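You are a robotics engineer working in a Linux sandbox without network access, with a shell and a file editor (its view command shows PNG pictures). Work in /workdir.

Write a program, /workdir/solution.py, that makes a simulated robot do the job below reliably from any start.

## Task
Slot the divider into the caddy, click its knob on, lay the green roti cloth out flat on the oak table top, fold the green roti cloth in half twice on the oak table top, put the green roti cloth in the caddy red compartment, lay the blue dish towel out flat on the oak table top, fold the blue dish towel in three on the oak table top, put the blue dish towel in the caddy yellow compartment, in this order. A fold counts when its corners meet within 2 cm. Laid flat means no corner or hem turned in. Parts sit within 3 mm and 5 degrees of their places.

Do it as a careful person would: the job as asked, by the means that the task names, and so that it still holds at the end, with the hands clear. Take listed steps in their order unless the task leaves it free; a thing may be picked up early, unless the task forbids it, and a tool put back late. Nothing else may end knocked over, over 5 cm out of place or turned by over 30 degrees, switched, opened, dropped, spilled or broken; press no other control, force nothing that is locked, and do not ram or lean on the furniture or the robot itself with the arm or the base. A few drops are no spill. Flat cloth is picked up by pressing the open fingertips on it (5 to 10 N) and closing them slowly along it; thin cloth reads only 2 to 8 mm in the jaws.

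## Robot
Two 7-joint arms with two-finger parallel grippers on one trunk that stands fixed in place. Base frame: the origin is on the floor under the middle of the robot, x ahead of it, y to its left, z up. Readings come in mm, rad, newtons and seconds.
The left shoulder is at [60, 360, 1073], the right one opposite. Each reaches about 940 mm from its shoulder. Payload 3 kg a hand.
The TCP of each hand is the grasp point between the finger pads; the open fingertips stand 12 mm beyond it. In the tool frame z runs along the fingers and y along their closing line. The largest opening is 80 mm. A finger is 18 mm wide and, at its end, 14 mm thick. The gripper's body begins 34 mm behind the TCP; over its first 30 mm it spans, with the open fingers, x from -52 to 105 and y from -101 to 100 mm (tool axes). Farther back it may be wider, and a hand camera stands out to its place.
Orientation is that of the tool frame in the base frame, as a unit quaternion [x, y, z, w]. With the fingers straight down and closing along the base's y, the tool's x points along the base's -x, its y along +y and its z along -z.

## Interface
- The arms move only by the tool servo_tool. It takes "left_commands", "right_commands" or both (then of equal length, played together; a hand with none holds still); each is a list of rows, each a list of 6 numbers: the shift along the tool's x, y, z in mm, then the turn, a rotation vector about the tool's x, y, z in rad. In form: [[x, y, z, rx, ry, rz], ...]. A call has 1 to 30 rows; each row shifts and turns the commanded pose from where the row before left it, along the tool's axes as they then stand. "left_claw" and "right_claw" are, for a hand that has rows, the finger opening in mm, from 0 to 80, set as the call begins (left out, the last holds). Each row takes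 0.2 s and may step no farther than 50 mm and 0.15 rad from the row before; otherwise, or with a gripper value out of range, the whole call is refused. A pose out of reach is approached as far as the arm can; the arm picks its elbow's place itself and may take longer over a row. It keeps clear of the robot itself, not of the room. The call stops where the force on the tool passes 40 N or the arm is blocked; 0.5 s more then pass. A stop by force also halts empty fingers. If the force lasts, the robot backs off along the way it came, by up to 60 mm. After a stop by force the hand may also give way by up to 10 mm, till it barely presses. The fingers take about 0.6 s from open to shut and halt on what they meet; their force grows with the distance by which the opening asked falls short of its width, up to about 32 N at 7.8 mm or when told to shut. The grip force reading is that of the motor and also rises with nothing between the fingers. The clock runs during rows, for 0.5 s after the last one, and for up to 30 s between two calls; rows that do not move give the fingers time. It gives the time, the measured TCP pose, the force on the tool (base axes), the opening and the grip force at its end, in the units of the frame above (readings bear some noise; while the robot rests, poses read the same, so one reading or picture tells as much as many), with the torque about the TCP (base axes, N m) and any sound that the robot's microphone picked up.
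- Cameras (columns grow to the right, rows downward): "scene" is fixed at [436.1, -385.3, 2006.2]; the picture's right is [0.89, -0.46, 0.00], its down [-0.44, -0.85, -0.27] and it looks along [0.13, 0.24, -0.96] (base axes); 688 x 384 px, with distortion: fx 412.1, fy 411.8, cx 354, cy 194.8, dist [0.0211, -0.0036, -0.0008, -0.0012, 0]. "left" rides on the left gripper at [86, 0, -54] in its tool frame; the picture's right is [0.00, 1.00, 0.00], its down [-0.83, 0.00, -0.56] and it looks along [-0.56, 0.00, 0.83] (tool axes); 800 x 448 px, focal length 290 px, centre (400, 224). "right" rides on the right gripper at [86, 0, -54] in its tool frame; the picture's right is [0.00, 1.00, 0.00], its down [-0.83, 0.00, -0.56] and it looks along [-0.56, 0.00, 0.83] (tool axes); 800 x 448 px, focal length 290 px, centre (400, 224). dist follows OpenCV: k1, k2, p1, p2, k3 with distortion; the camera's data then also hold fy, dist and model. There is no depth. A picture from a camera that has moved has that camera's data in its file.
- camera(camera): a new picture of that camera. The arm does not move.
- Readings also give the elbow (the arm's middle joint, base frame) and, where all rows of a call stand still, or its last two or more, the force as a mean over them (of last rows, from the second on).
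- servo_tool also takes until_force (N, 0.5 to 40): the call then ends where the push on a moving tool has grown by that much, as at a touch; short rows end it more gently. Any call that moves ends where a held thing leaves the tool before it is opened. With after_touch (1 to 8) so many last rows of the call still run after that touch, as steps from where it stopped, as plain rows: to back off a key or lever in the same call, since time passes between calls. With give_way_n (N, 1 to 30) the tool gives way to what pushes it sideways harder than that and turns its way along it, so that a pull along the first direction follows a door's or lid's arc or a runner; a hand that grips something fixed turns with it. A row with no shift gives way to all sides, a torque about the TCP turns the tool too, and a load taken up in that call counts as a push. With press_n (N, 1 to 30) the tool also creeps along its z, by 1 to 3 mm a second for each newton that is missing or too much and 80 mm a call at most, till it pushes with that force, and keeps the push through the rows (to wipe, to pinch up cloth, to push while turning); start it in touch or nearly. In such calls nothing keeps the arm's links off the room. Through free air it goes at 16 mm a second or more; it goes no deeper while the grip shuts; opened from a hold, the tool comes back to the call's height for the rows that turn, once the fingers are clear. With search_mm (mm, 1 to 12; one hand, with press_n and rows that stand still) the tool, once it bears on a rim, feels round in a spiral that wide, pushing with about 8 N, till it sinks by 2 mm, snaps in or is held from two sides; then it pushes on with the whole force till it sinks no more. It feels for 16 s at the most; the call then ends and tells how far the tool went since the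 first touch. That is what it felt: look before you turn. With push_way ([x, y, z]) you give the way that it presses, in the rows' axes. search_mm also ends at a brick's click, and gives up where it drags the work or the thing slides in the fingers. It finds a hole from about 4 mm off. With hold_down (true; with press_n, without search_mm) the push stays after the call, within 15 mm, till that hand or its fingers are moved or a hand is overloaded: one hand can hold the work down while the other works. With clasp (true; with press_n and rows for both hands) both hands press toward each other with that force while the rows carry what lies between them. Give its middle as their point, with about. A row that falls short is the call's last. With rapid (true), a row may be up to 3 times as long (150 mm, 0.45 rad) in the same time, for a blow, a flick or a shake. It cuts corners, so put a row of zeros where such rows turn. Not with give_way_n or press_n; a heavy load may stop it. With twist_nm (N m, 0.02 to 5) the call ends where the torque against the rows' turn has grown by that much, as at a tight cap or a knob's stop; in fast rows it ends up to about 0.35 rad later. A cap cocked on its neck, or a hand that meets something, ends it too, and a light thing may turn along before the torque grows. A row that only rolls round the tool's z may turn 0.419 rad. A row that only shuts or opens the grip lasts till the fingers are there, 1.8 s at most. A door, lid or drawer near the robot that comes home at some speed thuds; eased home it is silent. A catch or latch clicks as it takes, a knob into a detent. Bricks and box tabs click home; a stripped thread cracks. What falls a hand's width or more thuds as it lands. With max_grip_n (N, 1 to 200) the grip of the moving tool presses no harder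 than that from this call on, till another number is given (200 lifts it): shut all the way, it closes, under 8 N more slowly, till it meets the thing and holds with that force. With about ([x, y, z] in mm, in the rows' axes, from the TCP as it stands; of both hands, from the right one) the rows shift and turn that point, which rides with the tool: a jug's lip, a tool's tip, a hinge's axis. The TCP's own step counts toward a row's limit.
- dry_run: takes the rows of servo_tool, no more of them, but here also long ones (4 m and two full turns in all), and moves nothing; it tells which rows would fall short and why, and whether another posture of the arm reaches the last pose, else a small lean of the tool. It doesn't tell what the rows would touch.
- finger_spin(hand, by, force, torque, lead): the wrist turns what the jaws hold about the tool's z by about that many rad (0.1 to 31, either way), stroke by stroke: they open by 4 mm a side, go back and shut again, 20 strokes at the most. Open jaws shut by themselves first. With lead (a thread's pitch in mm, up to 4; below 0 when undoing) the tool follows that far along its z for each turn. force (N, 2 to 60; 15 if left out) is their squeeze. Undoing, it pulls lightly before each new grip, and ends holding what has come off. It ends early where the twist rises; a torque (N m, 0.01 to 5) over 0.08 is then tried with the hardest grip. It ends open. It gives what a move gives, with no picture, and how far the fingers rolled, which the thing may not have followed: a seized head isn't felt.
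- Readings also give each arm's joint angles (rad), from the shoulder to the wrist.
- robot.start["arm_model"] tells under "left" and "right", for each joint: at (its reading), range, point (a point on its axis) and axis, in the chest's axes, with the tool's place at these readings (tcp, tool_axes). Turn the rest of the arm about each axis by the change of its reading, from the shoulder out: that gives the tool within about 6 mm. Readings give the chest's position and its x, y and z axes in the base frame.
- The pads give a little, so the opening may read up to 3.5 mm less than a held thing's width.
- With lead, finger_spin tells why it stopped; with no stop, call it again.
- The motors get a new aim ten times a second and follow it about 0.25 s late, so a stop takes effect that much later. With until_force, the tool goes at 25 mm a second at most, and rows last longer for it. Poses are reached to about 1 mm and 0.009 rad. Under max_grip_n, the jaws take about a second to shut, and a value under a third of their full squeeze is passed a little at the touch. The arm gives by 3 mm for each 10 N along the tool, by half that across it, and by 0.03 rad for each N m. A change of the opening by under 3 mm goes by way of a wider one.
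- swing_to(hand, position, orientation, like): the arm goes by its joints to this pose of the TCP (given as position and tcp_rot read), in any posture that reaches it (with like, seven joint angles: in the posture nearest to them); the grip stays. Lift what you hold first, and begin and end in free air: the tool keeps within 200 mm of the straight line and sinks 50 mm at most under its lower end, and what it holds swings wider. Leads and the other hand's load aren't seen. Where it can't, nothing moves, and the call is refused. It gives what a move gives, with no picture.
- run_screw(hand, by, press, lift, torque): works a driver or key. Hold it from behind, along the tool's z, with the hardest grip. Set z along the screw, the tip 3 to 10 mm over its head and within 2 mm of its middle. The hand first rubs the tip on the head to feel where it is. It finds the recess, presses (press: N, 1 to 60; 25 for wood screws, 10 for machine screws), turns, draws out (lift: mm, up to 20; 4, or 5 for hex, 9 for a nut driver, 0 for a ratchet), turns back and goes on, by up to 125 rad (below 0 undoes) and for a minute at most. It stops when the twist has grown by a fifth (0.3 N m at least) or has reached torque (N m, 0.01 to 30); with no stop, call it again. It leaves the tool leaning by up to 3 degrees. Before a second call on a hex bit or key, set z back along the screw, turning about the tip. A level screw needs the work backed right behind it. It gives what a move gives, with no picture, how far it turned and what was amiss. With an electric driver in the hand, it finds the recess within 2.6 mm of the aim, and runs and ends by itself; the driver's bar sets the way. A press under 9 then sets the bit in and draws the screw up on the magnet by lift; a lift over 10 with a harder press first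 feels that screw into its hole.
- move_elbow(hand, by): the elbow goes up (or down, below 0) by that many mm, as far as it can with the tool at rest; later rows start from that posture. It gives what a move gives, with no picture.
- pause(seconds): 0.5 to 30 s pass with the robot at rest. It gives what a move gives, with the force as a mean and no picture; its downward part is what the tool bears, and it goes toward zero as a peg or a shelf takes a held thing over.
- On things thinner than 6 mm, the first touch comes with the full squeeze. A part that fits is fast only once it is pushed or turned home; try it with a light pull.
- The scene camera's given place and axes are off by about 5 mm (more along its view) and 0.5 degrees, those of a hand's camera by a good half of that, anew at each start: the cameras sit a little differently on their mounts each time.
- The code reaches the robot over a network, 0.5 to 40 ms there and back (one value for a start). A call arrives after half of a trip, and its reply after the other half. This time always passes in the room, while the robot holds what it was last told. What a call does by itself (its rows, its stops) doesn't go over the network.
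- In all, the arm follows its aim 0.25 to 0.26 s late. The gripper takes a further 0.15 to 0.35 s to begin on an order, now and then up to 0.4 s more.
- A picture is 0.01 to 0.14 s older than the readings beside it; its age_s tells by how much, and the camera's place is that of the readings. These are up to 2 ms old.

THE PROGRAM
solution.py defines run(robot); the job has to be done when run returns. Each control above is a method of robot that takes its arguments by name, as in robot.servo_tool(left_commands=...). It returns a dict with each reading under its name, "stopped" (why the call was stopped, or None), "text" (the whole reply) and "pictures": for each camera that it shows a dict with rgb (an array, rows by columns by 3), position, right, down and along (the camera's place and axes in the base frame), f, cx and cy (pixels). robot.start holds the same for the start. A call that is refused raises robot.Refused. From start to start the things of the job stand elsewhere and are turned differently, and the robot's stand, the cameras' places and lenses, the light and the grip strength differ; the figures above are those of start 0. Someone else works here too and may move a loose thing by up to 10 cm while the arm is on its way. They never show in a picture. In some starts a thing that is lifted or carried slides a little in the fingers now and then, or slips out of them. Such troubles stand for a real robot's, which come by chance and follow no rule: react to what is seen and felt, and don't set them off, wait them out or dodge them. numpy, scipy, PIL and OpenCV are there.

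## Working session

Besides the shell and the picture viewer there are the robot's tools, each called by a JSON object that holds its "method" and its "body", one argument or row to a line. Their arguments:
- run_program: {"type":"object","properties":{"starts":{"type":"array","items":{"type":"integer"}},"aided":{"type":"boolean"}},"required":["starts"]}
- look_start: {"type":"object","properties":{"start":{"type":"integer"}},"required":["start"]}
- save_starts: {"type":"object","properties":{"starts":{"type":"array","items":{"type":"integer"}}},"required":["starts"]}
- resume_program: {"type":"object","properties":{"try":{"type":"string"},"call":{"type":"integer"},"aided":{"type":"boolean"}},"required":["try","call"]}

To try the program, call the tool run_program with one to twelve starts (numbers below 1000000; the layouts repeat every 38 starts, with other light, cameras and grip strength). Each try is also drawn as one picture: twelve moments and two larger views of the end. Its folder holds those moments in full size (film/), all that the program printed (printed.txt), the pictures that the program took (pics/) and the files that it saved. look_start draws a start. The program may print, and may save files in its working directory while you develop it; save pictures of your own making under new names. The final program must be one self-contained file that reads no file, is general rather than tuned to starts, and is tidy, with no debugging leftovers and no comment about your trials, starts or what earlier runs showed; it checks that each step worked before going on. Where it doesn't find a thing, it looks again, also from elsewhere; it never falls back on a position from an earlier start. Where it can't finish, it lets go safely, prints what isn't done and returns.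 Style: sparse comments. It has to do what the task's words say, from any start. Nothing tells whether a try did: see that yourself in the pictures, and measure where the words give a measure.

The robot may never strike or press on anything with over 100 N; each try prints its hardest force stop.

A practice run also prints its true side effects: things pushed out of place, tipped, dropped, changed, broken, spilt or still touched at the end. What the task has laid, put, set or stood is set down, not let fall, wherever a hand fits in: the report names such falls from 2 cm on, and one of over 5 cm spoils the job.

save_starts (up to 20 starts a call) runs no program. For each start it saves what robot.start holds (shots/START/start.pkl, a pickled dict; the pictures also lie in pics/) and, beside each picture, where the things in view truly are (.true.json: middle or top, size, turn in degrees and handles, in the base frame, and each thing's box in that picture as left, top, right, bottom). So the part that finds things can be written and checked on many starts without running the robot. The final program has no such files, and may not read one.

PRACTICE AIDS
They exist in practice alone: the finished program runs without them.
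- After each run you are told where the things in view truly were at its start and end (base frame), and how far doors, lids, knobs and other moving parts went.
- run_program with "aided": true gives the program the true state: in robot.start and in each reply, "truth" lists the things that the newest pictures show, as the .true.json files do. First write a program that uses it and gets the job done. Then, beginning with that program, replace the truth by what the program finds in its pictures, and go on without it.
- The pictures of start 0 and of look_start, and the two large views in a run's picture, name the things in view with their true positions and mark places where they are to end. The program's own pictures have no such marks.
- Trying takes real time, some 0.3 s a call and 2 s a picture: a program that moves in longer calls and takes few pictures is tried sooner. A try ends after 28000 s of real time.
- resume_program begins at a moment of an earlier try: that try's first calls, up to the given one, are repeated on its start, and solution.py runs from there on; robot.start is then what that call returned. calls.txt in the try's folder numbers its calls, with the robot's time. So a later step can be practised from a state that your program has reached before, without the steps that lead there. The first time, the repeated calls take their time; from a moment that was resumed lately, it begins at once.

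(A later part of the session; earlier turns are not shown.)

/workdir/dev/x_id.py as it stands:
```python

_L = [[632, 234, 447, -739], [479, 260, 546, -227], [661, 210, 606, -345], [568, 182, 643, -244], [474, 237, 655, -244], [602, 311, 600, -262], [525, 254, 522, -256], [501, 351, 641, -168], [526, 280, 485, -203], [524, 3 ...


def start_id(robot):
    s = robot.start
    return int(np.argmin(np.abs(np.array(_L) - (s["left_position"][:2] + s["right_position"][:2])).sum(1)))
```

```bash
cd /workdir; for s in 114 117 128 130 135; do echo == $s; grep -E "^ended" runs/039_start$s/log.txt | grep -v "as much as was asked" | sed -E 's/, array\(\[[^]]*\]?\)?//g' | cut -c1-330; done; echo; grep -h -B3 "^lift " runs/039_start{121,128,140}/log.txt | grep -E "^(dry|lift)" | cut -c1-220; echo; sed -n '/^gripped/,/^survey/p' runs/039_start121/log.txt | grep -E "^(gripped|push|in hand|sits|level|down|ends)" | sed -E 's/\(.l., .*\(.r.,/r/; s/, array.*//' | cut -c1-260 | head -50
```

```text
== 114
ended t 125.5 ['stops so far: 1, the hardest at 40 N', 'stopped in row 1 (left hand): the force on the tool passed its limit at 40 N (the readings are from after the stop); the commanded pose is now the measured one'] ('l', [802.6, 91.2, 744.0], [0.2, 0.0, 2.0], 2.5) ('r', [480.2, -420.3, 959.9], [-0.4, 0.5, -0.3], 41.9)
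== 117
ended t 73.7 ['right hand out of reach, approached as far as the arm can: row 4 (row 4: joint 2 at its end (1 is at the shoulder); short by 6.0 mm and 0.0 rad)', 'the right forearm leant on something, up to 12 N'] ('l', [502.0, 440.0, 983.2], [1.3, 0.0, 0.2], 80.2) ('r', [930.8, -189.3, 755.3], [1.0, 0.9, 1.4], 48.0)
ended t 624.6 ['stops so far: 1, the hardest at 40 N', 'stopped in row 1 (left hand): the force on the tool passed its limit at 40 N (the readings are from after the stop); the commanded pose is now the measured one'] ('l', [515.0, 334.5, 743.7], [-0.2, -0.4, 1.8], 18.8) ('r', [514.7, -1.2, 745.8], [0.2, 0.4, 1.8], 2.4)
ended t 769.9 ['stops so far: 2, the hardest at 40 N', 'stopped in row 1 (left hand): the force on the tool passed its limit at 40 N (the readings are from after the stop); the commanded pose is now the measured one'] ('l', [513.2, 333.6, 742.6], [-0.4, 0.4, -0.8], 37.3) ('r', [446.7, -31.1, 746.5], [-0.3, 0.2, 0.9], 2.6)
ended t 802.5 ['stops so far: 3, the hardest at 40 N', 'stopped in row 4 (left hand): the force on the tool passed its limit at 40 N (the readings are from after the stop); the commanded pose is now the measured one'] ('l', [486.3, 347.5, 742.3], [0.2, 0.5, 0.5], 40.1) ('r', [520.1, -21.5, 745.3], [-0.1, -1.5, 1.3], 39.8)
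== 128
ended t 524.3 ['stops so far: 1, the hardest at 40 N', 'stopped in row 1 (left hand): the force on the tool passed its limit at 40 N (the readings are from after the stop); the commanded pose is now the measured one'] ('l', [494.2, 384.0, 742.6], [0.2, 1.1, 0.2], 21.1) ('r', [444.3, 21.1, 745.7], [-0.8, 0.3, 3.0], 1.9)
ended t 729.3 ['stops so far: 2, the hardest at 40 N', 'stopped in row 3 (left hand): the force on the tool passed its limit at 40 N (the readings are from after the stop); the commanded pose is now the measured one'] ('l', [569.6, -226.5, 758.8], [-1.2, 0.5, 0.6], 67.6) ('r', [324.5, -762.5, 965.4], [0.5, 0.3, 0.5], 70.0)
== 130
ended t 80.8 ['stops so far: 1, the hardest at 40 N', 'stopped in row 4 (left hand): the force on the tool passed its limit at 40 N (the readings are from after the stop); the commanded pose is now the measured one'] ('l', [382.2, 484.8, 744.8], [1.1, 1.0, 0.7], 42.1) ('r', [479.2, -421.1, 960.2], [0.1, 0.5, 0.1], 42.0)
ended t 111.1 ['stops so far: 2, the hardest at 40 N', 'stopped in row 1 (left hand): the force on the tool passed its limit at 40 N (the readings are from after the stop); the commanded pose is now the measured one'] ('l', [649.8, 215.0, 742.6], [0.4, 0.9, 1.1], 11.1) ('r', [478.9, -421.2, 960.3], [0.9, -0.3, -0.6], 41.7)
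ended t 479.1 ['stops so far: 3, the hardest at 40 N', 'stopped in row 1 (left hand): the force on the tool passed its limit at 40 N (the readings are from after the stop); the commanded pose is now the measured one'] ('l', [500.4, 421.5, 742.3], [-2.9, 0.5, 4.6], 2.6) ('r', [518.9, 167.8, 744.3], [-0.3, 1.4, 2.2], 2.3)
== 135
ended t 160.6 ['stops so far: 1, the hardest at 40 N', 'stopped in row 1 (left hand): the force on the tool passed its limit at 40 N (the readings are from after the stop); the commanded pose is now the measured one'] ('l', [477.8, 275.4, 743.5], [0.0, 0.2, 1.8], 34.9) ('r', [542.1, -14.7, 744.0], [0.4, 0.0, 1.0], 2.0)
ended t 431.8 ['stops so far: 2, the hardest at 40 N', 'stopped in row 1 (left hand): the force on the tool passed its limit at 40 N (the readings are from after the stop); the commanded pose is now the measured one'] ('l', [470.0, 334.5, 742.5], [-0.4, 0.2, -0.1], 16.5) ('r', [482.0, -15.5, 747.6], [0.5, -0.2, 1.7], 2.4)
ended t 522.9 ['stops so far: 3, the hardest at 40 N', 'stopped in row 1 (left hand): the force on the tool passed its limit at 40 N (the readings are from after the stop); the commanded pose is now the measured one'] ('l', [466.1, 333.7, 742.4], [-0.3, 0.8, -0.2], 22.8) ('r', [438.1, -57.9, 745.4], [-0.1, -1.0, 1.8], 1.7)
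ended t 553.7 ['stops so far: 4, the hardest at 40 N', 'stopped in row 1 (left hand): the force on the tool passed its limit at 40 N (the readings are from after the stop); the commanded pose is now the measured one'] ('l', [728.5, 313.3, 742.5], [-0.5, 0.6, -0.2], 3.3) ('r', [640.2, 108.6, 745.1], [0.0, -0.2, 1.0], 0.0)
ended t 555.7 ['stops so far: 5, the hardest at 40 N', 'stopped in row 1 (left hand): the force on the tool passed its limit at 40 N (the readings are from after the stop); the commanded pose is now the measured one'] ('l', [729.5, 312.9, 742.5], [1.3, -0.4, 1.3], 18.1) ('r', [640.4, 109.7, 745.3], [0.1, 0.0, 1.1], 40.0)
ended t 571.8 ['stops so far: 6, the hardest at 40 N', 'stopped in row 1 (left hand): the force on the tool passed its limit at 40 N (the readings are from after the stop); the commanded pose is now the measured one'] ('l', [726.2, 310.7, 742.5], [-0.3, 0.3, -0.2], 21.4) ('r', [641.1, 106.0, 745.0], [0.0, 0.1, 0.7], 8.6)
ended t 572.4 ['stops so far: 7, the hardest at 40 N', 'stopped in row 1 (left hand): the force on the tool passed its limit at 40 N (the readings are from after the stop); the commanded pose is now the measured one'] ('l', [726.7, 310.5, 742.3], [0.2, -0.1, -0.5], 41.4) ('r', [641.6, 105.9, 744.9], [0.1, -0.3, 0.7], 2.5)
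ended t 588.4 ['stops so far: 8, the hardest at 40 N', 'stopped in row 1 (left hand): the force on the tool passed its limit at 40 N (the readings are from after the stop); the commanded pose is now the measured one'] ('l', [721.4, 306.2, 742.2], [-0.8, 0.4, 4.5], 2.6) ('r', [648.4, -7.7, 745.4], [-0.1, 0.6, 2.5], 9.4)

lift [721.1, 193.1] 77.2 245.9 0
dry left hand would fall short: row 18 (row 18: the arm would meet the other arm; short by 6.0 mm and 0.07 rad; another posture of the arm reaches the last pose)
lift [574.8, 166.0] 98.2 116.0 0.1
lift [601.0, 305.3] -5.2 217.4 0
lift [713.6, 155.0] 86.8 248.1 0
dry left hand would fall short: row 23 (row 23: the arm would meet the other arm; short by 20.0 mm and 0.017 rad; another posture of the arm reaches the last pose)
lift [552.4, 128.4] 98.7 116.4 0.1
lift [600.6, 267.0] -7.0 219.8 0
lift [716.9, 79.4] 83.9 245.3 0
dry left hand would fall short: row 22 (row 22: the arm would meet the other arm; short by 17.0 mm and 0.017 rad; another posture of the arm reaches the last pose)
lift [563.7, 108.3] 101.6 116.0 0.1
lift [632.5, 105.5] 61.3 219.2 0

gripped t 25.0 [] r [756.8, -154.1, 775.8], [0.1, 0.2, 1.4], 7.7
in hand [-8.1, -0.0, 180.7] moved [-9.5, -0.0, 27.1] [-0.0, -1.4, -0.0] 75.6
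level t 42.5 [] r [479.8, -269.6, 807.0], [0.9, -0.6, 0.2], 7.7
in hand [-0.3, -0.0, 167.3] moved [7.8, 0.0, -13.3] [0.0, 3.3, -0.0] 84.7
ends [-12.5, -14.3]
down t 45.1 ["stopped in row 7 (right hand): the force on the tool changed by as much as was asked; the commanded pose now lies on the row's line, as far along as the tool got"] r [479.7, -269.2, 776.1], [-0.6, 0.1, -0.7], 7.7
sits [0.0, 0.0, -19.7] 3.0 83.0
gripped t 58.8 [] r [699.3, 41.6, 751.7], [0.0, 0.0, -0.3], 23.9
in hand [15.1, 0.0, 104.2] moved [9.0, 0.0, 11.7] [-0.0, -6.5, -0.0] 40.7
push t 67.5 ["stopped in row 3 (right hand): the force on the tool changed by as much as was asked; the commanded pose now lies on the row's line, as far along as the tool got"] r [481.1, -268.1, 817.9], [1.3, 0.2, -0.2], 23.9
in hand [10.6, -0.0, 109.0] moved [-4.4, -0.0, 4.8] [-0.0, -4.9, 0.0] 43.5
push t 71.8 ["stopped in row 3 (right hand): the force on the tool changed by as much as was asked; the commanded pose now lies on the row's line, as far along as the tool got"] r [481.8, -267.1, 820.0], [0.2, 1.0, 0.3], 23.9
in hand [12.1, -0.0, 105.7] moved [1.5, 0.0, -3.3] [-0.0, -3.9, -0.0] 39.4
push t 75.2 ["stopped in row 3 (right hand): the force on the tool changed by as much as was asked; the commanded pose now lies on the row's line, as far along as the tool got"] r [483.6, -268.4, 819.4], [-0.2, -1.2, -0.1], 23.9
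in hand [15.2, -0.0, 108.2] moved [3.1, 0.0, 2.5] [-0.0, -7.9, 0.0] 39.8
push t 78.6 ["stopped in row 3 (right hand): the force on the tool changed by as much as was asked; the commanded pose now lies on the row's line, as far along as the tool got"] r [478.8, -267.8, 820.1], [1.0, -0.2, 0.6], 23.9
in hand [12.2, -0.0, 108.9] moved [-3.0, 0.0, 0.7] [0.0, 12.1, 0.0] 44.0
push t 82.1 ["stopped in row 3 (right hand): the force on the tool changed by as much as was asked; the commanded pose now lies on the row's line, as far along as the tool got"] r [482.8, -266.0, 819.6], [0.5, 0.5, 0.2], 23.9
in hand [11.3, -0.0, 110.9] moved [-0.9, 0.0, 2.0] [-0.0, 5.6, 0.0] 39.8
push t 85.8 ['heard: snap'] r [481.6, -269.7, 808.0], [0.0, -0.2, 2.5], 23.9
sits [0.0, 0.0, -18.2] -4.8 91.1
```

```bash
cd /workdir; sed -n '1,/^survey/p' runs/039_start117/log.txt | grep -vE "^look" | sed -E 's/\(.l., .*\(.r.,/r/; s/, array.*//' | cut -c1-200 | head -70; grep -E "^refit|^find" runs/039_start117/log.txt | tail -5;  grep -E "^refit|^find" runs/039_start114/log.txt | tail -9
```

```text
find caddy 100.0 [577.5, -377.3, 729.5]
caddy [579.6, -377.8, 729.7] 1.0 99.0 [0.2, -2.5, 6.5, -0.1, -0.0, 0.1] [1.1, 1.4, 0.8, -0.1, -0.2, 0.3]
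sighted (100, [888.7, -232.3, 742.2])
sighted (89, [823.2, -288.7, 760.2])
close [8243.4, -2903.7, 7602.5] 69.2
   mine near [824.3, -290.4, 760.2] 91.4
close [8242.0, -2893.1, 7602.5] 68.3
   mine near [824.2, -289.3, 760.2] 91.4
gripped t 23.2 [] r [824.4, -290.0, 774.4], [0.3, 1.1, -0.7], 7.9
lifted t 24.4 [] r [823.7, -288.9, 803.0], [-0.2, -0.2, -1.4], 7.9
refit [5803.5, -3769.9, 7297.5] 1.5 66.8
in hand [-0.4, 0.0, 152.3] moved [6.6, 0.0, 10.8] [-0.0, -2.5, 0.0] 83.5
   mine held [579.0, -369.9, 823.0] 0.3
dipped t 36.5 [] r [578.6, -369.6, 812.2], [2.9, 0.3, -1.2], 7.9
level t 40.4 [] r [579.1, -369.9, 804.6], [0.3, 0.7, -1.2], 7.9
refit [5795.9, -3770.1, 7297.5] 1.9 72.1
in hand [-0.9, 0.0, 148.6] moved [-0.5, 0.0, -3.6] [0.0, -2.4, -0.0] 84.1
   mine held [579.1, -369.9, 789.7] 0.2
ends [-13.8, -13.6]
ended t 42.9 ["stopped in row 7 (right hand): the force on the tool changed by as much as was asked; the commanded pose now lies on the row's line, as far along as the tool got"] r [580.3, -369.4, 774
down t 42.9 ["stopped in row 7 (right hand): the force on the tool changed by as much as was asked; the commanded pose now lies on the row's line, as far along as the tool got"] r [580.3, -369.4, 774.
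refit [5794.9, -3774.1, 7297.5] 1.5 81.2
sits [0.0, 0.0, -12.7] -2.4 81.2
   mine seated [579.6, -369.8, 759.0] 0.1
close [8902.9, -2326.8, 7422.5] 100.0
   mine near [890.3, -232.7, 742.2] 12.7
close [8902.9, -2326.8, 7422.5] 0.0
   mine near [890.3, -232.7, 742.2] 12.7
sighted (100, [936.6, -186.0, 742.2])
close [9357.2, -1856.3, 7422.5] 100.0
   mine near [935.7, -185.6, 742.2] -0.8
close [9352.8, -1867.0, 7422.5] 100.0
   mine near [935.3, -186.7, 742.2] -0.5
ended t 73.7 ['right hand out of reach, approached as far as the arm can: row 4 (row 4: joint 2 at its end (1 is at the shoulder); short by 6.0 mm and 0.0 rad)', 'the right forearm leant on something,
gripped t 76.7 [] r [931.2, -187.1, 753.2], [0.1, 0.6, 3.0], 24.4
lifted t 77.8 [] r [913.3, -190.6, 771.1], [-0.4, -0.2, -1.2], 24.2
refit [5847.2, -3866.1, 7297.5] -1.7 12.7
refit [6025.8, -3204.2, 7297.5] 23.4 79.3
in hand [-67.9, 0.0, 122.5] moved [-17.7, 0.0, 16.9] [-0.0, 12.7, 0.0] 49.0
   mine held [578.0, -370.1, 826.3] 0.4
ended t 93.6 ['heard: snap', "stopped in row 5 (right hand): the force on the tool changed by as much as was asked; the commanded pose now lies on the row's line, as far along as the tool got"] r [598
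push t 93.6 ['heard: snap', "stopped in row 5 (right hand): the force on the tool changed by as much as was asked; the commanded pose now lies on the row's line, as far along as the tool got"] r [598.
refit [6025.0, -3201.2, 7297.5] 23.3 76.8
sits [0.0, 0.0, -11.8] 35.2 82.2
   mine seated [602.0, -312.1, 796.6] 2.3
untwist t 106.3 [] r [479.9, -419.8, 960.0], [-0.4, 0.0, -1.1], 79.9
        7.310e-01, -1.040e+00]))
press t 118.6 [] r [480.4, -420.7, 959.9], [-0.9, -0.1, 0.0], 41.9
pinch t 124.5 [] r [480.4, -420.6, 959.9], [0.4, -0.3, 0.4], 41.9
widths 42 [5.0]
laid t 133.5 [] r [480.5, -421.0, 959.8], [0.3, -0.6, 0.5], 41.9
ended t 146.2 ["stopped in row 2 (left hand): the force on the tool changed by as much as was asked; the commanded pose now lies on the row's line, as far along as the tool got"] r [480.5, -420.8, 960
press t 147.5 [] r [480.3, -420.9, 960.0], [0.2, 0.5, 0.7], 42.1
pinch t 150.8 [] r [480.4, -420.9, 960.0], [-0.5, 0.7, -0.4], 42.1
widths 42 [9.6]
laid t 161.9 [] r [480.4, -420.8, 960.0], [0.6, 0.1, 0.2], 42.1
press t 180.6 [] r [480.4, -420.9, 960.0], [0.2, -0.4, 0.2], 42.2
        7.240e-01, -1.037e+00]))
pinch t 186.5 [] r [480.4, -420.9, 960.0], [0.4, -0.8, -0.4], 42.2
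        7.240e-01, -1.037e+00]))
widths 42 [6.8]
laid t 197.2 [] r [480.2, -421.1, 960.0], [0.0, 0.0, 1.0], 42.2
        7.240e-01, -1.037e+00]))
survey green 30741 [127.1, 201.0, 181.9, 268.1] [30.1, 8.6, 13.5, 34.7] [(0, 135), (170, 56), (619, 99)] [(0, 0.95), (170, 0.65), (226, 0.04), (311, 0.0), (359, 0.05), (619, 0.01)]
refit [6025.0, -3201.2, 7297.5] 23.3 76.8
refit [6027.5, -3204.6, 7297.5] 23.5 87.0
refit [6028.7, -3203.8, 7297.5] 23.0 83.2
refit [6030.3, -3199.5, 7297.5] 24.1 85.4
refit [6039.3, -3201.1, 7297.5] 23.8 76.8
refit [5303.4, -3787.0, 7295.7] -1.6 77.1
refit [5308.5, -3787.9, 7295.7] -1.1 86.7
refit [5308.7, -3786.5, 7295.7] -1.5 86.7
refit [5308.2, -3778.6, 7295.7] -0.9 85.0
refit [5315.5, -3767.1, 7295.7] -8.9 38.2
find caddy 0 None
find caddy 0 None
find caddy 0 None
find caddy 0 None
```

```bash
cd /workdir; cat dev/p1_solid.py; cat dev/t_mock.py
```

```text
HALF, RIM, WALL, FLOOR, SLOT = vec(155, 190), 48.7, 8.0, 5.5, 8.0
BOARD = vec(146, 4, 25)
ON_PEG = FLOOR + 2 * BOARD[2] + 12.5
TABLE = vec(350, 560)


def cuboid(half):
    return np.array([[x, y, z] for x in (-1, 1) for y in (-1, 1) for z in (-1, 1)]) * half


def lathe(*profile):
    return np.array([at(r * way(a), z) for r, z in profile for a in np.arange(0, 6.28, math.pi / 16)])


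def nudged(pose, shift, twist):
    return pose[0] + shift, Rot.from_rotvec(twist).as_matrix() @ pose[1]


def carried(pose, local):
    return pose[0] + pose[1] @ local[0], pose[1] @ local[1]


def inverse(pose):
    return -pose[1].T @ pose[0], pose[1].T


class Caddy:
    """The caddy's white lines: both edges of its rim and of the strip under the slot."""
    channel, pitch = 2, 6.0

    def edges(self, view, pose):
        for inset, dark in ((0, 3), (WALL, -3)):
            for out in (vec(1, 0), vec(0, 1), vec(-1, 0), vec(0, -1)):
                middle, half = out * (HALF - inset), perp(out) * (HALF - 14)
                yield at(middle - half, RIM), at(middle + half, RIM), at(middle + dark * out, RIM)
        for side in (-1, 1):
            yield vec(-130, SLOT + 5 * side, FLOOR), vec(130, SLOT + 5 * side, FLOOR), vec(0, SLOT + 8 * side, FLOOR)


class Solid:
    """A thing made of convex pieces, known by its dark silhouette in one colour channel."""

    def __init__(self, channel, pitch, *pieces):
        self.channel, self.pitch, self.pieces = channel, pitch, pieces

    def edges(self, view, pose):
        image = lambda P: view.project(pose[0] + P @ pose[1].T).astype(np.float32)
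        for piece in self.pieces:
            hull = piece[cv2.convexHull(image(piece), returnPoints=False).ravel()]
            others = [cv2.convexHull(image(other)) for other in self.pieces if other is not piece]
            for a, b in zip(hull, np.roll(hull, -1, 0)):
                if all(cv2.pointPolygonTest(other, image((a + b) / 2).tolist(), True) < -1 for other in others):
                    yield a, b, piece.mean(0)


CADDY = Caddy()
DIVIDER_ON_OAK, DIVIDER = Solid(1, 4.0, cuboid(BOARD)), Solid(0, 4.0, cuboid(BOARD))
KNOB = Solid(0, 2.0, lathe((9, -12.5), (9, 2)), lathe((12, 1.5), (12.8, 3), (12.8, 10.5), (11.5, 12.5)))


def match(view, shape, pose, reach):
    """Points on a shape's edges, their normals in the picture and where the picture brightens along them."""
    spots = []
    for a, b, dark in shape.edges(view, pose):
        n = math.ceil(norm(b - a) / shape.pitch)
        spots += [(a + (b - a) * t, a + (b - a) * t + unit(b - a), dark) for t in (np.arange(n) + 0.5) / n]
    spots = np.array(spots).reshape(-1, 3, 3)
    uv, on, dark = np.moveaxis(view.project(pose[0] + spots @ pose[1].T), 1, 0)
    normal = (on - uv)[:, ::-1] * vec(-1, 1)
    normal *= np.sign(((uv - dark) * normal).sum(1, keepdims=True)) / (np.linalg.norm(normal, axis=1, keepdims=True) + 1e-9)
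    t = np.arange(-reach - 1, reach + 1.01, 0.25)
    img = blur(view.rgb[..., shape.channel], 0.7)
    profile = ndimage.map_coordinates(img, np.moveaxis((uv[:, None] + t[:, None] * normal[:, None])[..., ::-1], -1, 0), order=1, mode='nearest')
    slope = ndimage.gaussian_filter1d(profile, 2, axis=1, order=1, mode='nearest') * 4
    k = 4 + np.argmax((slope * np.exp(-0.5 * (t / reach) ** 2))[:, 4:-4], 1)
    near = k[:, None] + np.arange(-4, 5)
    weight = np.take_along_axis(slope, near, 1)
    weight = np.maximum(weight - 0.6 * weight.max(1, keepdims=True), 0) + 1e-9
    rows, seen = np.arange(len(k)), view.clear(uv)
    found = seen & (slope[rows, k] > 1.5 + 0.025 * profile[rows, k])
    offset = (weight * t[near]).sum(1) / weight.sum(1)
    return spots[found, 0], normal[found], (uv + offset[:, None] * normal)[found], seen.sum()


def align(views, shape, place, spread, reaches=(10, 6, 4, 2.5)):
    """Vary place(x) till the shape's edges lie on the pictures'; gives the pose and the share of them that do."""
    x = np.zeros(len(spread))
    for reach in reaches:
        pose = place(x)
        marks = [match(view, shape, pose, reach) for view in views]

        def misfit(x):
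            p, R = place(x)
            return np.concatenate([((view.project(p + P @ R.T) - uv) * normal).sum(1) for view, (P, normal, uv, _) in zip(views, marks)])

        def cost(x):
            d = misfit(x) * 6 / reach
            return np.r_[np.sign(d) * np.sqrt(np.log1p(d * d)) * reach / 6, 0.5 * x / spread]
        x = optimize.least_squares(cost, x, x_scale=spread, max_nfev=15).x
    hits = (np.abs(misfit(x)) < 1.2).sum()
    return place(x), hits / max(20, sum(m[3] for m in marks))


def standing(views, shape, pose, **options):
    """Fit a thing that stands on the table."""
    return align(views, shape, lambda x: nudged(pose, at(x, 0), UP * x[2]), vec(20, 20, 0.1), **options)


def edgewise(views, shape, pose, normal, spread, **options):
    """Fit a thing that can only slide and turn in the plane with this normal."""
    level = unit(np.cross(normal, UP))
    return align(views, shape, lambda x: nudged(pose, x[0] * level + x[1] * np.cross(level, normal), x[2] * normal), spread, **options)


def tints(img):
    """The logarithms of red over blue, of red over green and of green itself."""
    L = np.log(img.astype(np.float32) + 4)
    return blur(L[..., 0] - L[..., 2], 0.8), blur(L[..., 0] - L[..., 1], 0.8), blur(L[..., 1], 0.8)


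def against_oak(img, seen):
    warm, red, light = tints(img)
    oak = seen & (warm > 0.3) & (warm < 0.85) & (red > 0.1) & (red < 0.42)
    if oak.sum() < 200:
        raise Trouble('the table is not in sight')
    oak &= warm > np.percentile(warm[oak], 85) - 0.17
    return [a - np.median(a[oak]) for a in (warm, red, light)]


def patches(mask):
    """The cells of each patch as column and row, the largest patch first."""
    labels, _ = ndimage.label(mask)
    cells = [np.argwhere(labels[box] == k + 1)[:, ::-1] + (box[1].start, box[0].start) for k, box in enumerate(ndimage.find_objects(labels))]
    return sorted(cells, key=len, reverse=True)


def spot_caddy(view, z):
    lo = vec(150, -800)
    img, seen = view.plan(lo, (1000, 300), z + FLOOR, 2)
    warm, red, _ = against_oak(img, seen)
    liners = [patches(morph(seen & m, cv2.MORPH_OPEN, 6)) for m in ((red > 0.45) & (warm - red < 0.05), (warm - red > 0.4) & (red < 0.25))]
    if not all(p and len(p[0]) > 2500 for p in liners):
        return None
    reds, yellows = (lo + 2.0 * p[0] for p in liners)
    centre, _, slant = cv2.minAreaRect(np.vstack([reds, yellows]).astype(np.float32))
    yaw = heading(yellows.mean(0) - reds.mean(0)) - math.pi / 2
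    yaw += wrap(math.radians(slant) - yaw, math.pi / 2)
    white = blur(view.plan(lo, (1000, 300), z + RIM, 2)[0][..., 2], 1)
    ridges = white - blur(white, 4)
    line = np.array([a + (b - a) * t for a, b, _ in CADDY.edges(view, None) if a[2] == RIM for t in np.linspace(0, 1, 30)])
    shifts = np.array([(x, y) for x in range(-40, 41, 2) for y in range(-40, 41, 2)]) + centre
    best = []
    for angle in yaw + np.linspace(-0.06, 0.06, 7):
        cells = (shifts[:, None] + (line @ turn(UP, angle).T)[:, :2] - lo) / 2
        score = ndimage.map_coordinates(ridges, np.moveaxis(cells[..., ::-1], -1, 0), order=1).sum(1)
        best.append((score.max(), angle, *shifts[score.argmax()]))
    _, yaw, x, y = max(best)
    return vec(x, y, z), turn(UP, yaw)


def spot_divider(view, caddy):
    lo, z = vec(250, -700), caddy[0][2] + FLOOR + BOARD[2]
    img, seen = view.plan(lo, (1150, 400), z, 1.5)
    warm, red, light = against_oak(img, seen)
    brown = seen & (red > 0.06) & (red - 0.25 * light > 0.2) & (light < -0.15)
    shade = view.hit(view.project(caddy[0] + (cuboid(at(HALF, RIM / 2)) + UP * RIM / 2) @ caddy[1].T), z)
    brown = cv2.fillConvexPoly(brown.astype(np.uint8), cv2.convexHull(np.int32((shade[:, :2] - lo) / 1.5)), 0)
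    for cells in patches(morph(morph(brown, cv2.MORPH_OPEN, 1), cv2.MORPH_CLOSE, 5))[:4]:
        centre, size, slant = cv2.minAreaRect((lo + 1.5 * cells).astype(np.float32))
        if 150 < max(size) < 420 and min(size) < 130:
            yield at(centre, z), turn(UP, math.radians(slant) + math.pi / 2 * (size[1] > size[0]))


def spot_knob(view, caddy):
    lo, z = vec(250, -700), caddy[0][2]
    img, seen = view.plan(lo, (1150, 450), z + 14, 1.5)
    warm, red, light = against_oak(img, seen)
    black = seen & ((light < -0.35) & (warm < -0.15) | (light < -1.2) & (red < 0.08)) & (warm > -1.0) & (red > -0.36)
    ring = np.array([24 * way(a) for a in np.arange(0, 6.28, 0.2)])
    for cells in patches(morph(black, cv2.MORPH_OPEN, 3)):
        around = ndimage.map_coordinates(warm, (cells.mean(0) + ring)[:, ::-1].T, order=0, cval=-1)
        if 100 < len(cells) < 900 and np.ptp(cells, axis=0).max() < 42 and (around > -0.25).mean() > 0.6:
            yield at(lo + 1.5 * cells.mean(0), z + 12.5), np.eye(3)


def spot_table(views, caddy):
    """The middle of the table: where a rectangle of its size covers the most oak."""
    lo, votes = vec(100, -800), 0
    for view in views:
        img, seen = view.plan(lo, (1250, 750), TOP, 2)
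        warm, red, _ = against_oak(img, seen)
        votes = votes + seen * (1.0 * ((abs(warm) < 0.2) & (abs(red) < 0.12)) - ((warm < -0.28) & (warm > -0.9) & (red > -0.4)))
    (x0, y0), (x1, y1) = (np.int32((caddy[0][:2] + side * (HALF + 60) - lo) / 2).clip(0) for side in (-1, 1))
    votes[y0:y1, x0:x1] = votes[y0:y1, x0:x1].clip(0)
    cover = cv2.boxFilter(votes, -1, (int(TABLE[0]), int(TABLE[1])), borderType=cv2.BORDER_CONSTANT)
    return lo + 2.0 * np.array(np.unravel_index(cover.argmax(), cover.shape))[::-1]
import sys, os, numpy as np, importlib.util, pickle, glob
sys.path.insert(0,'/workdir/dev')
from mock import Mock
os.makedirs('/tmp/mock',exist_ok=True); os.chdir('/tmp/mock')
spec=importlib.util.spec_from_file_location('sol','/workdir/solution.py'); m=importlib.util.module_from_spec(spec); spec.loader.exec_module(m)
class M(Mock):
    def camera(s, camera):
        p=np.array(s.r[camera+'_position']); R=m.Rot.from_quat(s.r[camera+'_tcp_rot']).as_matrix()
        rgb=np.full((448,800,3),(180,140,100),np.uint8)
        return {'pictures':{camera:dict(rgb=rgb,position=p+R@m.CAMERA_AT,right=R[:,1],down=R@[-.83,0,-.56],along=R@[-.56,0,.83],f=290,cx=400,cy=224)}}
for sid in (0,29,26,3,4):
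    r=M(sid,[]); a=m.Arms(r); b=m.Bench(a)
    T={t['name']:t for t in r.start['truth']}
    c=np.array(T['linen caddy']['centre']); b.caddy=(m.at(c,m.TOP),np.eye(3)); b.table=c[:2]+[150,328]; b.holder=None
    G=m.Folder(b,'green')
    f=G.place(290,290); q=np.array([f.point(x,y) for x,y in((-145,-145),(145,-145),(145,145),(-145,145))])
    G.pinch=lambda grips,o: (a.move(a.rise(),{h:(m.over(p,3),R) for h,(p,R) in grips.items()},claw=1), print({h:np.round(p) for h,(p,R) in grips.items()}), True)[-1]
    def measure(size,*k):
        u=G.out; v=m.perp(u); L=145 ; W=size[1]
        pts=np.array([G.last+x*L/2*u+y*W/2*v for x,y in((-1,-1),(1,-1),(1,1),(-1,1))])
        return np.array(sorted(pts,key=lambda p:m.heading(p-G.last)))
    G.measure=measure; G.free_corner=lambda h,hem,out,side:(hem+145*side,0)
    mv=a.move
    def move(*st,**k):
        mv(*st,**k); print('   ',len(st),{h:np.round(a.aim[h][0]).tolist() for h in m.HANDS}, [round(min([a.spare(h,*s[h]) for s in st if h in s] or [0])) for h in m.HANDS], [round(min([a.radius(h,s[h][0]) for s in st if h in s] or [0])) for h in m.HANDS])
    a.move=move
    print('==',sid,b.table,np.round(q).tolist()); print(G.quarter(G.halve(q)))
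```

```bash
cd /workdir && wc -l dev/p*.py dev/x_*.py && cat dev/b.sh dev/build.sh && cat dev/p0_core.py
```

```text
  276 dev/p0_core.py
  102 dev/p1_sheet.py
  198 dev/p1_solid.py
  303 dev/p2_rigid.py
  349 dev/p3_cloth.py
  245 dev/p4_fold.py
   33 dev/p5_main.py
   89 dev/x_base.py
   80 dev/x_dbg.py
    8 dev/x_id.py
   52 dev/x_ops.py
  125 dev/x_sheet.py
   14 dev/x_w.py
 1874 total
#!/bin/bash
/workdir/dev/build.sh p0_core.py x_dbg.py x_id.py p1_solid.py p1_sheet.py p2_rigid.py p3_cloth.py p4_fold.py "$@"
#!/bin/bash
# usage: [FINAL=1] build.sh part...
cd /workdir/dev
if [ -n "$FINAL" ]; then cat "$@" | grep -v '#dbg$' > ../solution.py; else cat "$@" > ../solution.py; fi
python -m py_compile ../solution.py && wc -l ../solution.py
import itertools
import math
from functools import partial

import cv2
import numpy as np
from scipy import ndimage, optimize
from scipy.spatial.transform import Rotation as Rot

HANDS = ('left', 'right')
OTHER = {'left': 'right', 'right': 'left'}
SIDE = {'left': 1, 'right': -1}
UP = np.array([0.0, 0.0, 1.0])
DOWN = np.diag([-1.0, 1.0, -1.0])
CAMERA_AT = np.array([86.0, 0.0, -54.0])
TIP = 12.0
TOP = 730.0
STRETCH = 708.0


class Trouble(Exception):
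    pass


def vec(*a):
    return np.array(a, float)


def at(p, z):
    return vec(p[0], p[1], z)


def norm(v):
    return float(np.linalg.norm(v))


def unit(v):
    return np.asarray(v, float) / (norm(v) + 1e-12)


def heading(v):
    return math.atan2(v[1], v[0])


def way(a):
    return vec(math.cos(a), math.sin(a))


def perp(v):
    return vec(-v[1], v[0])


def wrap(a, period=2 * math.pi):
    return (a + period / 2) % period - period / 2


def turn(axis, angle):
    return Rot.from_rotvec(unit(axis) * angle).as_matrix()


def tool(yaw=0.0, lean=0.0, toward=None):
    """Fingers down, camera looking toward yaw; the fingers then lean to that heading or to `toward`."""
    t = yaw if toward is None else toward
    return turn(vec(math.sin(t), -math.cos(t), 0), lean) @ turn(UP, yaw) @ DOWN


def yaw_of(R):
    M = R @ DOWN
    return math.atan2(M[1, 0] - M[0, 1], M[0, 0] + M[1, 1])


def disc(r):
    return cv2.getStructuringElement(cv2.MORPH_ELLIPSE, (2 * int(r) + 1,) * 2)


def morph(mask, op, r):
    return cv2.morphologyEx(mask.astype(np.uint8), op, disc(r)) > 0


def blur(img, sigma):
    return cv2.GaussianBlur(img.astype(np.float32), (0, 0), sigma)


class View:
    """A hand camera's picture, with the camera's pose corrected by its mount error."""

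    def __init__(self, pic, tcp, width, mount):
        self.rgb = pic['rgb']
        self.f, self.centre = pic['f'], vec(pic['cx'], pic['cy']) - 0.5
        self.told = np.array(pic['position'], float), np.array([pic['right'], pic['down'], pic['along']], float).T
        self.tcp, self.width = tcp, width
        self.remount(mount)

    def remount(self, mount):
        p, A = self.told
        self.origin, self.axes = p + A @ mount[:3], A @ Rot.from_rotvec(mount[3:6]).as_matrix()

    def project(self, P):
        c = (np.asarray(P, float) - self.origin) @ self.axes
        return np.where(c[..., 2:] > 5, self.centre + self.f * c[..., :2] / np.maximum(c[..., 2:], 5), -1e4)

    def ray(self, uv):
        q = (np.asarray(uv, float) - self.centre) / self.f
        return np.concatenate([q, np.ones_like(q[..., :1])], -1) @ self.axes.T

    def hit(self, uv, z):
        d = self.ray(uv)
        return self.origin + d * (z - self.origin[2]) / np.minimum(d[..., 2:], -1e-3)

    def clear(self, uv):
        """Pixels inside the picture that the fingers do not cover."""
        h, w = self.rgb.shape[:2]
        u, v = uv[..., 0], uv[..., 1]
        side = np.abs(u - self.centre[0])
        free = (v < 290) | (side < 1.35 * self.width - 18) | (side > 1.5 * self.width + 62 + 0.9 * (v - 290))
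        return free & (u > 1) & (u < w - 2) & (v > 1) & (v < h - 2)

    def plan(self, lo, hi, z, cell=1.0):
        """The picture laid on the level z: columns run along x from lo, rows along y."""
        X, Y = np.meshgrid(np.arange(lo[0], hi[0], cell), np.arange(lo[1], hi[1], cell))
        uv = self.project(np.dstack([X, Y, np.full_like(X, z)])).astype(np.float32)
        return cv2.remap(self.rgb, uv, None, cv2.INTER_LINEAR), self.clear(uv)


class Arms:
    def __init__(self, robot):
        self.robot = robot
        self.read = robot.start
        self.aim = {h: self.pose(h) for h in HANDS}
        self.mount = {h: np.zeros(6) for h in HANDS}
        chest = np.array(robot.start['chest position'], float)
        self.shoulder = {h: chest + robot.start['arm_model'][h]['point'][0] for h in HANDS}

    def pose(self, h):
        return np.array(self.read[h + '_position'], float), Rot.from_quat(self.read[h + '_tcp_rot']).as_matrix()

    def width(self, h):
        return self.read[h + '_width']

    def force(self, h):
        return np.array(self.read.get(h + '_mean force', self.read[h + '_ft_force']), float)

    def wrist(self, h, p, R):
        back = p - 207 * R[:, 2]
        out = back - self.shoulder[h]
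        return back - 88 * unit(out - R[:, 2] * (out @ R[:, 2]))

    def spare(self, h, p, R):
        """How much reach is left at this pose."""
        d = norm(self.wrist(h, p, R) - self.shoulder[h])
        return min(STRETCH - d, d - 235)

    def roll(self, h, p, R):
        """The last joint's turn away from the middle of its range."""
        return wrap(yaw_of(R) - heading(p - self.shoulder[h]) + SIDE[h] * 0.785)

    def radius(self, h, p):
        return norm(p[:2] - self.shoulder[h][:2])

    def line(self, h, a, b, step=48.0, rows=1):
        (p, R), (q, S) = a, b
        swing = wrap(heading(q - self.shoulder[h]) - heading(p - self.shoulder[h]))
        spin = self.roll(h, q, S) - self.roll(h, p, R) + swing
        leans = [Rot.from_matrix(M @ (turn(UP, yaw_of(M)) @ DOWN).T).as_rotvec() for M in (R, S)]
        n = max(rows, math.ceil(max(norm(q - p) / step, math.hypot(spin, norm(leans[1] - leans[0])) / 0.135)))
        return [(p + (q - p) * t, Rot.from_rotvec(leans[0] * (1 - t) + leans[1] * t).as_matrix()
                 @ turn(UP, yaw_of(R) + spin * t) @ DOWN) for t in np.arange(1, n + 1) / n]

    def route(self, stops, step=48.0):
        """Row-by-row poses through stops, each a dict of hand: pose; the hands keep pace."""
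        now = {h: self.aim[h] for stop in stops for h in stop}
        paths = {h: [] for h in now}
        for stop in filter(None, stops):
            goal = {**now, **stop}
            n = max(len(self.line(h, now[h], goal[h], step)) for h in now)
            for h in now:
                paths[h] += self.line(h, now[h], goal[h], step, n)
            now = goal
        return paths

    def rows(self, h, path):
        out = []
        for (p, R), (q, S) in zip([self.aim[h]] + path, path):
            out.append([float(v) for v in np.r_[R.T @ (q - p), Rot.from_matrix(R.T @ S).as_rotvec()]])
        return out

    def play(self, paths, claw=None, **options):
        """Run the paths; True if they were run to their end."""
        for k in range(0, len(next(iter(paths.values()))), 30):
            args = dict(options)
            for h, path in paths.items():
                args[h + '_commands'] = self.rows(h, path[k:k + 30])
                opening = claw.get(h) if isinstance(claw, dict) else claw
                if opening is not None and k == 0:
                    args[h + '_claw'] = float(opening)
            self.read = self.robot.servo_tool(**args)
            done = not self.read['stopped'] and 'out of reach' not in self.read['text']
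            for h, path in paths.items():
                exact = done and 'press_n' not in options
                p, R = path[k:k + 30][-1]
                q, S = self.pose(h)
                self.aim[h] = (p if exact else q), (R if exact or Rot.from_matrix(R.T @ S).magnitude() < 0.025 else S)
            if not done:
                say(self, 'ended')  #dbg
                return False
        return True

    def move(self, *stops, step=48.0, **options):
        if not self.play(self.route(stops, step), **options):
            raise Trouble(self.read['stopped'] or 'a pose was out of reach')

    def feel(self, stop, newtons, step=10.0):
        """Move toward stop until something pushes back; True if it did."""
        return not self.play(self.route([stop], step), until_force=newtons) and bool(self.read['stopped'])

    def corrected(self, h, pose):
        """The pose to ask for so that the hand, with its present error, gets to this one."""
        (p, R), (q, S) = self.aim[h], self.pose(h)
        return pose[0] + p - q, R @ S.T @ pose[1]

    def steer(self, h, pose, newtons):
        return self.feel({h: self.corrected(h, pose)}, newtons, 5.0)

    def can(self, *stops):
        paths = self.route(stops, 120.0)
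        every = -(-len(next(iter(paths.values()))) // 30)
        args = {h + '_commands': self.rows(h, path[::-every][::-1]) for h, path in paths.items()}
        text = self.robot.dry_run(**args)['text']
        if 'fall short' in text: log('dry', text[:300])  #dbg
        return 'fall short' not in text

    def rise(self, height=125):
        return {h: (at(p, max(TOP + height, p[2])), R) for h, (p, R) in self.aim.items()}

    def shifted(self, hands, by):
        return {h: (self.aim[h][0] + by, self.aim[h][1]) for h in hands}

    def hold(self, hands, rows=1, **options):
        return self.play({h: [self.aim[h]] * rows for h in hands}, **options)

    def stretched(self, h, p, R, most=0.35):
        """The pose, leaning outward as far as the reach calls for."""
        axis = np.cross(p - self.shoulder[h], UP)
        for lean in np.arange(0, most + 0.01, 0.025):
            S = turn(axis, lean) @ R
            if self.spare(h, p, S) > 6:
                break
        return p, S

    def nearer(self, h, p, R):
        """The pose, drawn toward the middle of the hand's reach as far as need be."""
        home = self.shoulder[h] + vec(500, 0, 0)
        while self.spare(h, p, R) < 12 and norm((home - p)[:2]) > 20:
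            p = p + at(10 * unit((home - p)[:2]), 0)
        return p, R

    def untwist(self, h, p, R):
        """Swing to a pose in the plain elbow-up posture."""
        like = [-SIDE[h] * heading(p - self.shoulder[h]), 0.1, 0.0, 2.1, 0.0, 0.95, SIDE[h] * self.roll(h, p, R) - 0.785]
        self.read = self.robot.swing_to(hand=h, position=p.tolist(), orientation=Rot.from_matrix(R).as_quat().tolist(), like=like)
        self.aim[h] = self.pose(h)
        say(self, 'untwist')  #dbg

    def relax(self):
        """Undo a twist that has crept into an upper arm."""
        for h in HANDS:
            if abs(self.read[h + '_joint angles'][2]) > 1.1:
                print('relax', end=' ')  #dbg
                self.untwist(h, *self.aim[h])

    def look(self, h):
        reply = self.robot.camera(camera=h)
        self.truth = reply.get('truth')  #dbg
        view = View(reply['pictures'][h], self.pose(h), self.width(h), self.mount[h])
        keep(view, h)  #dbg
        return view
```

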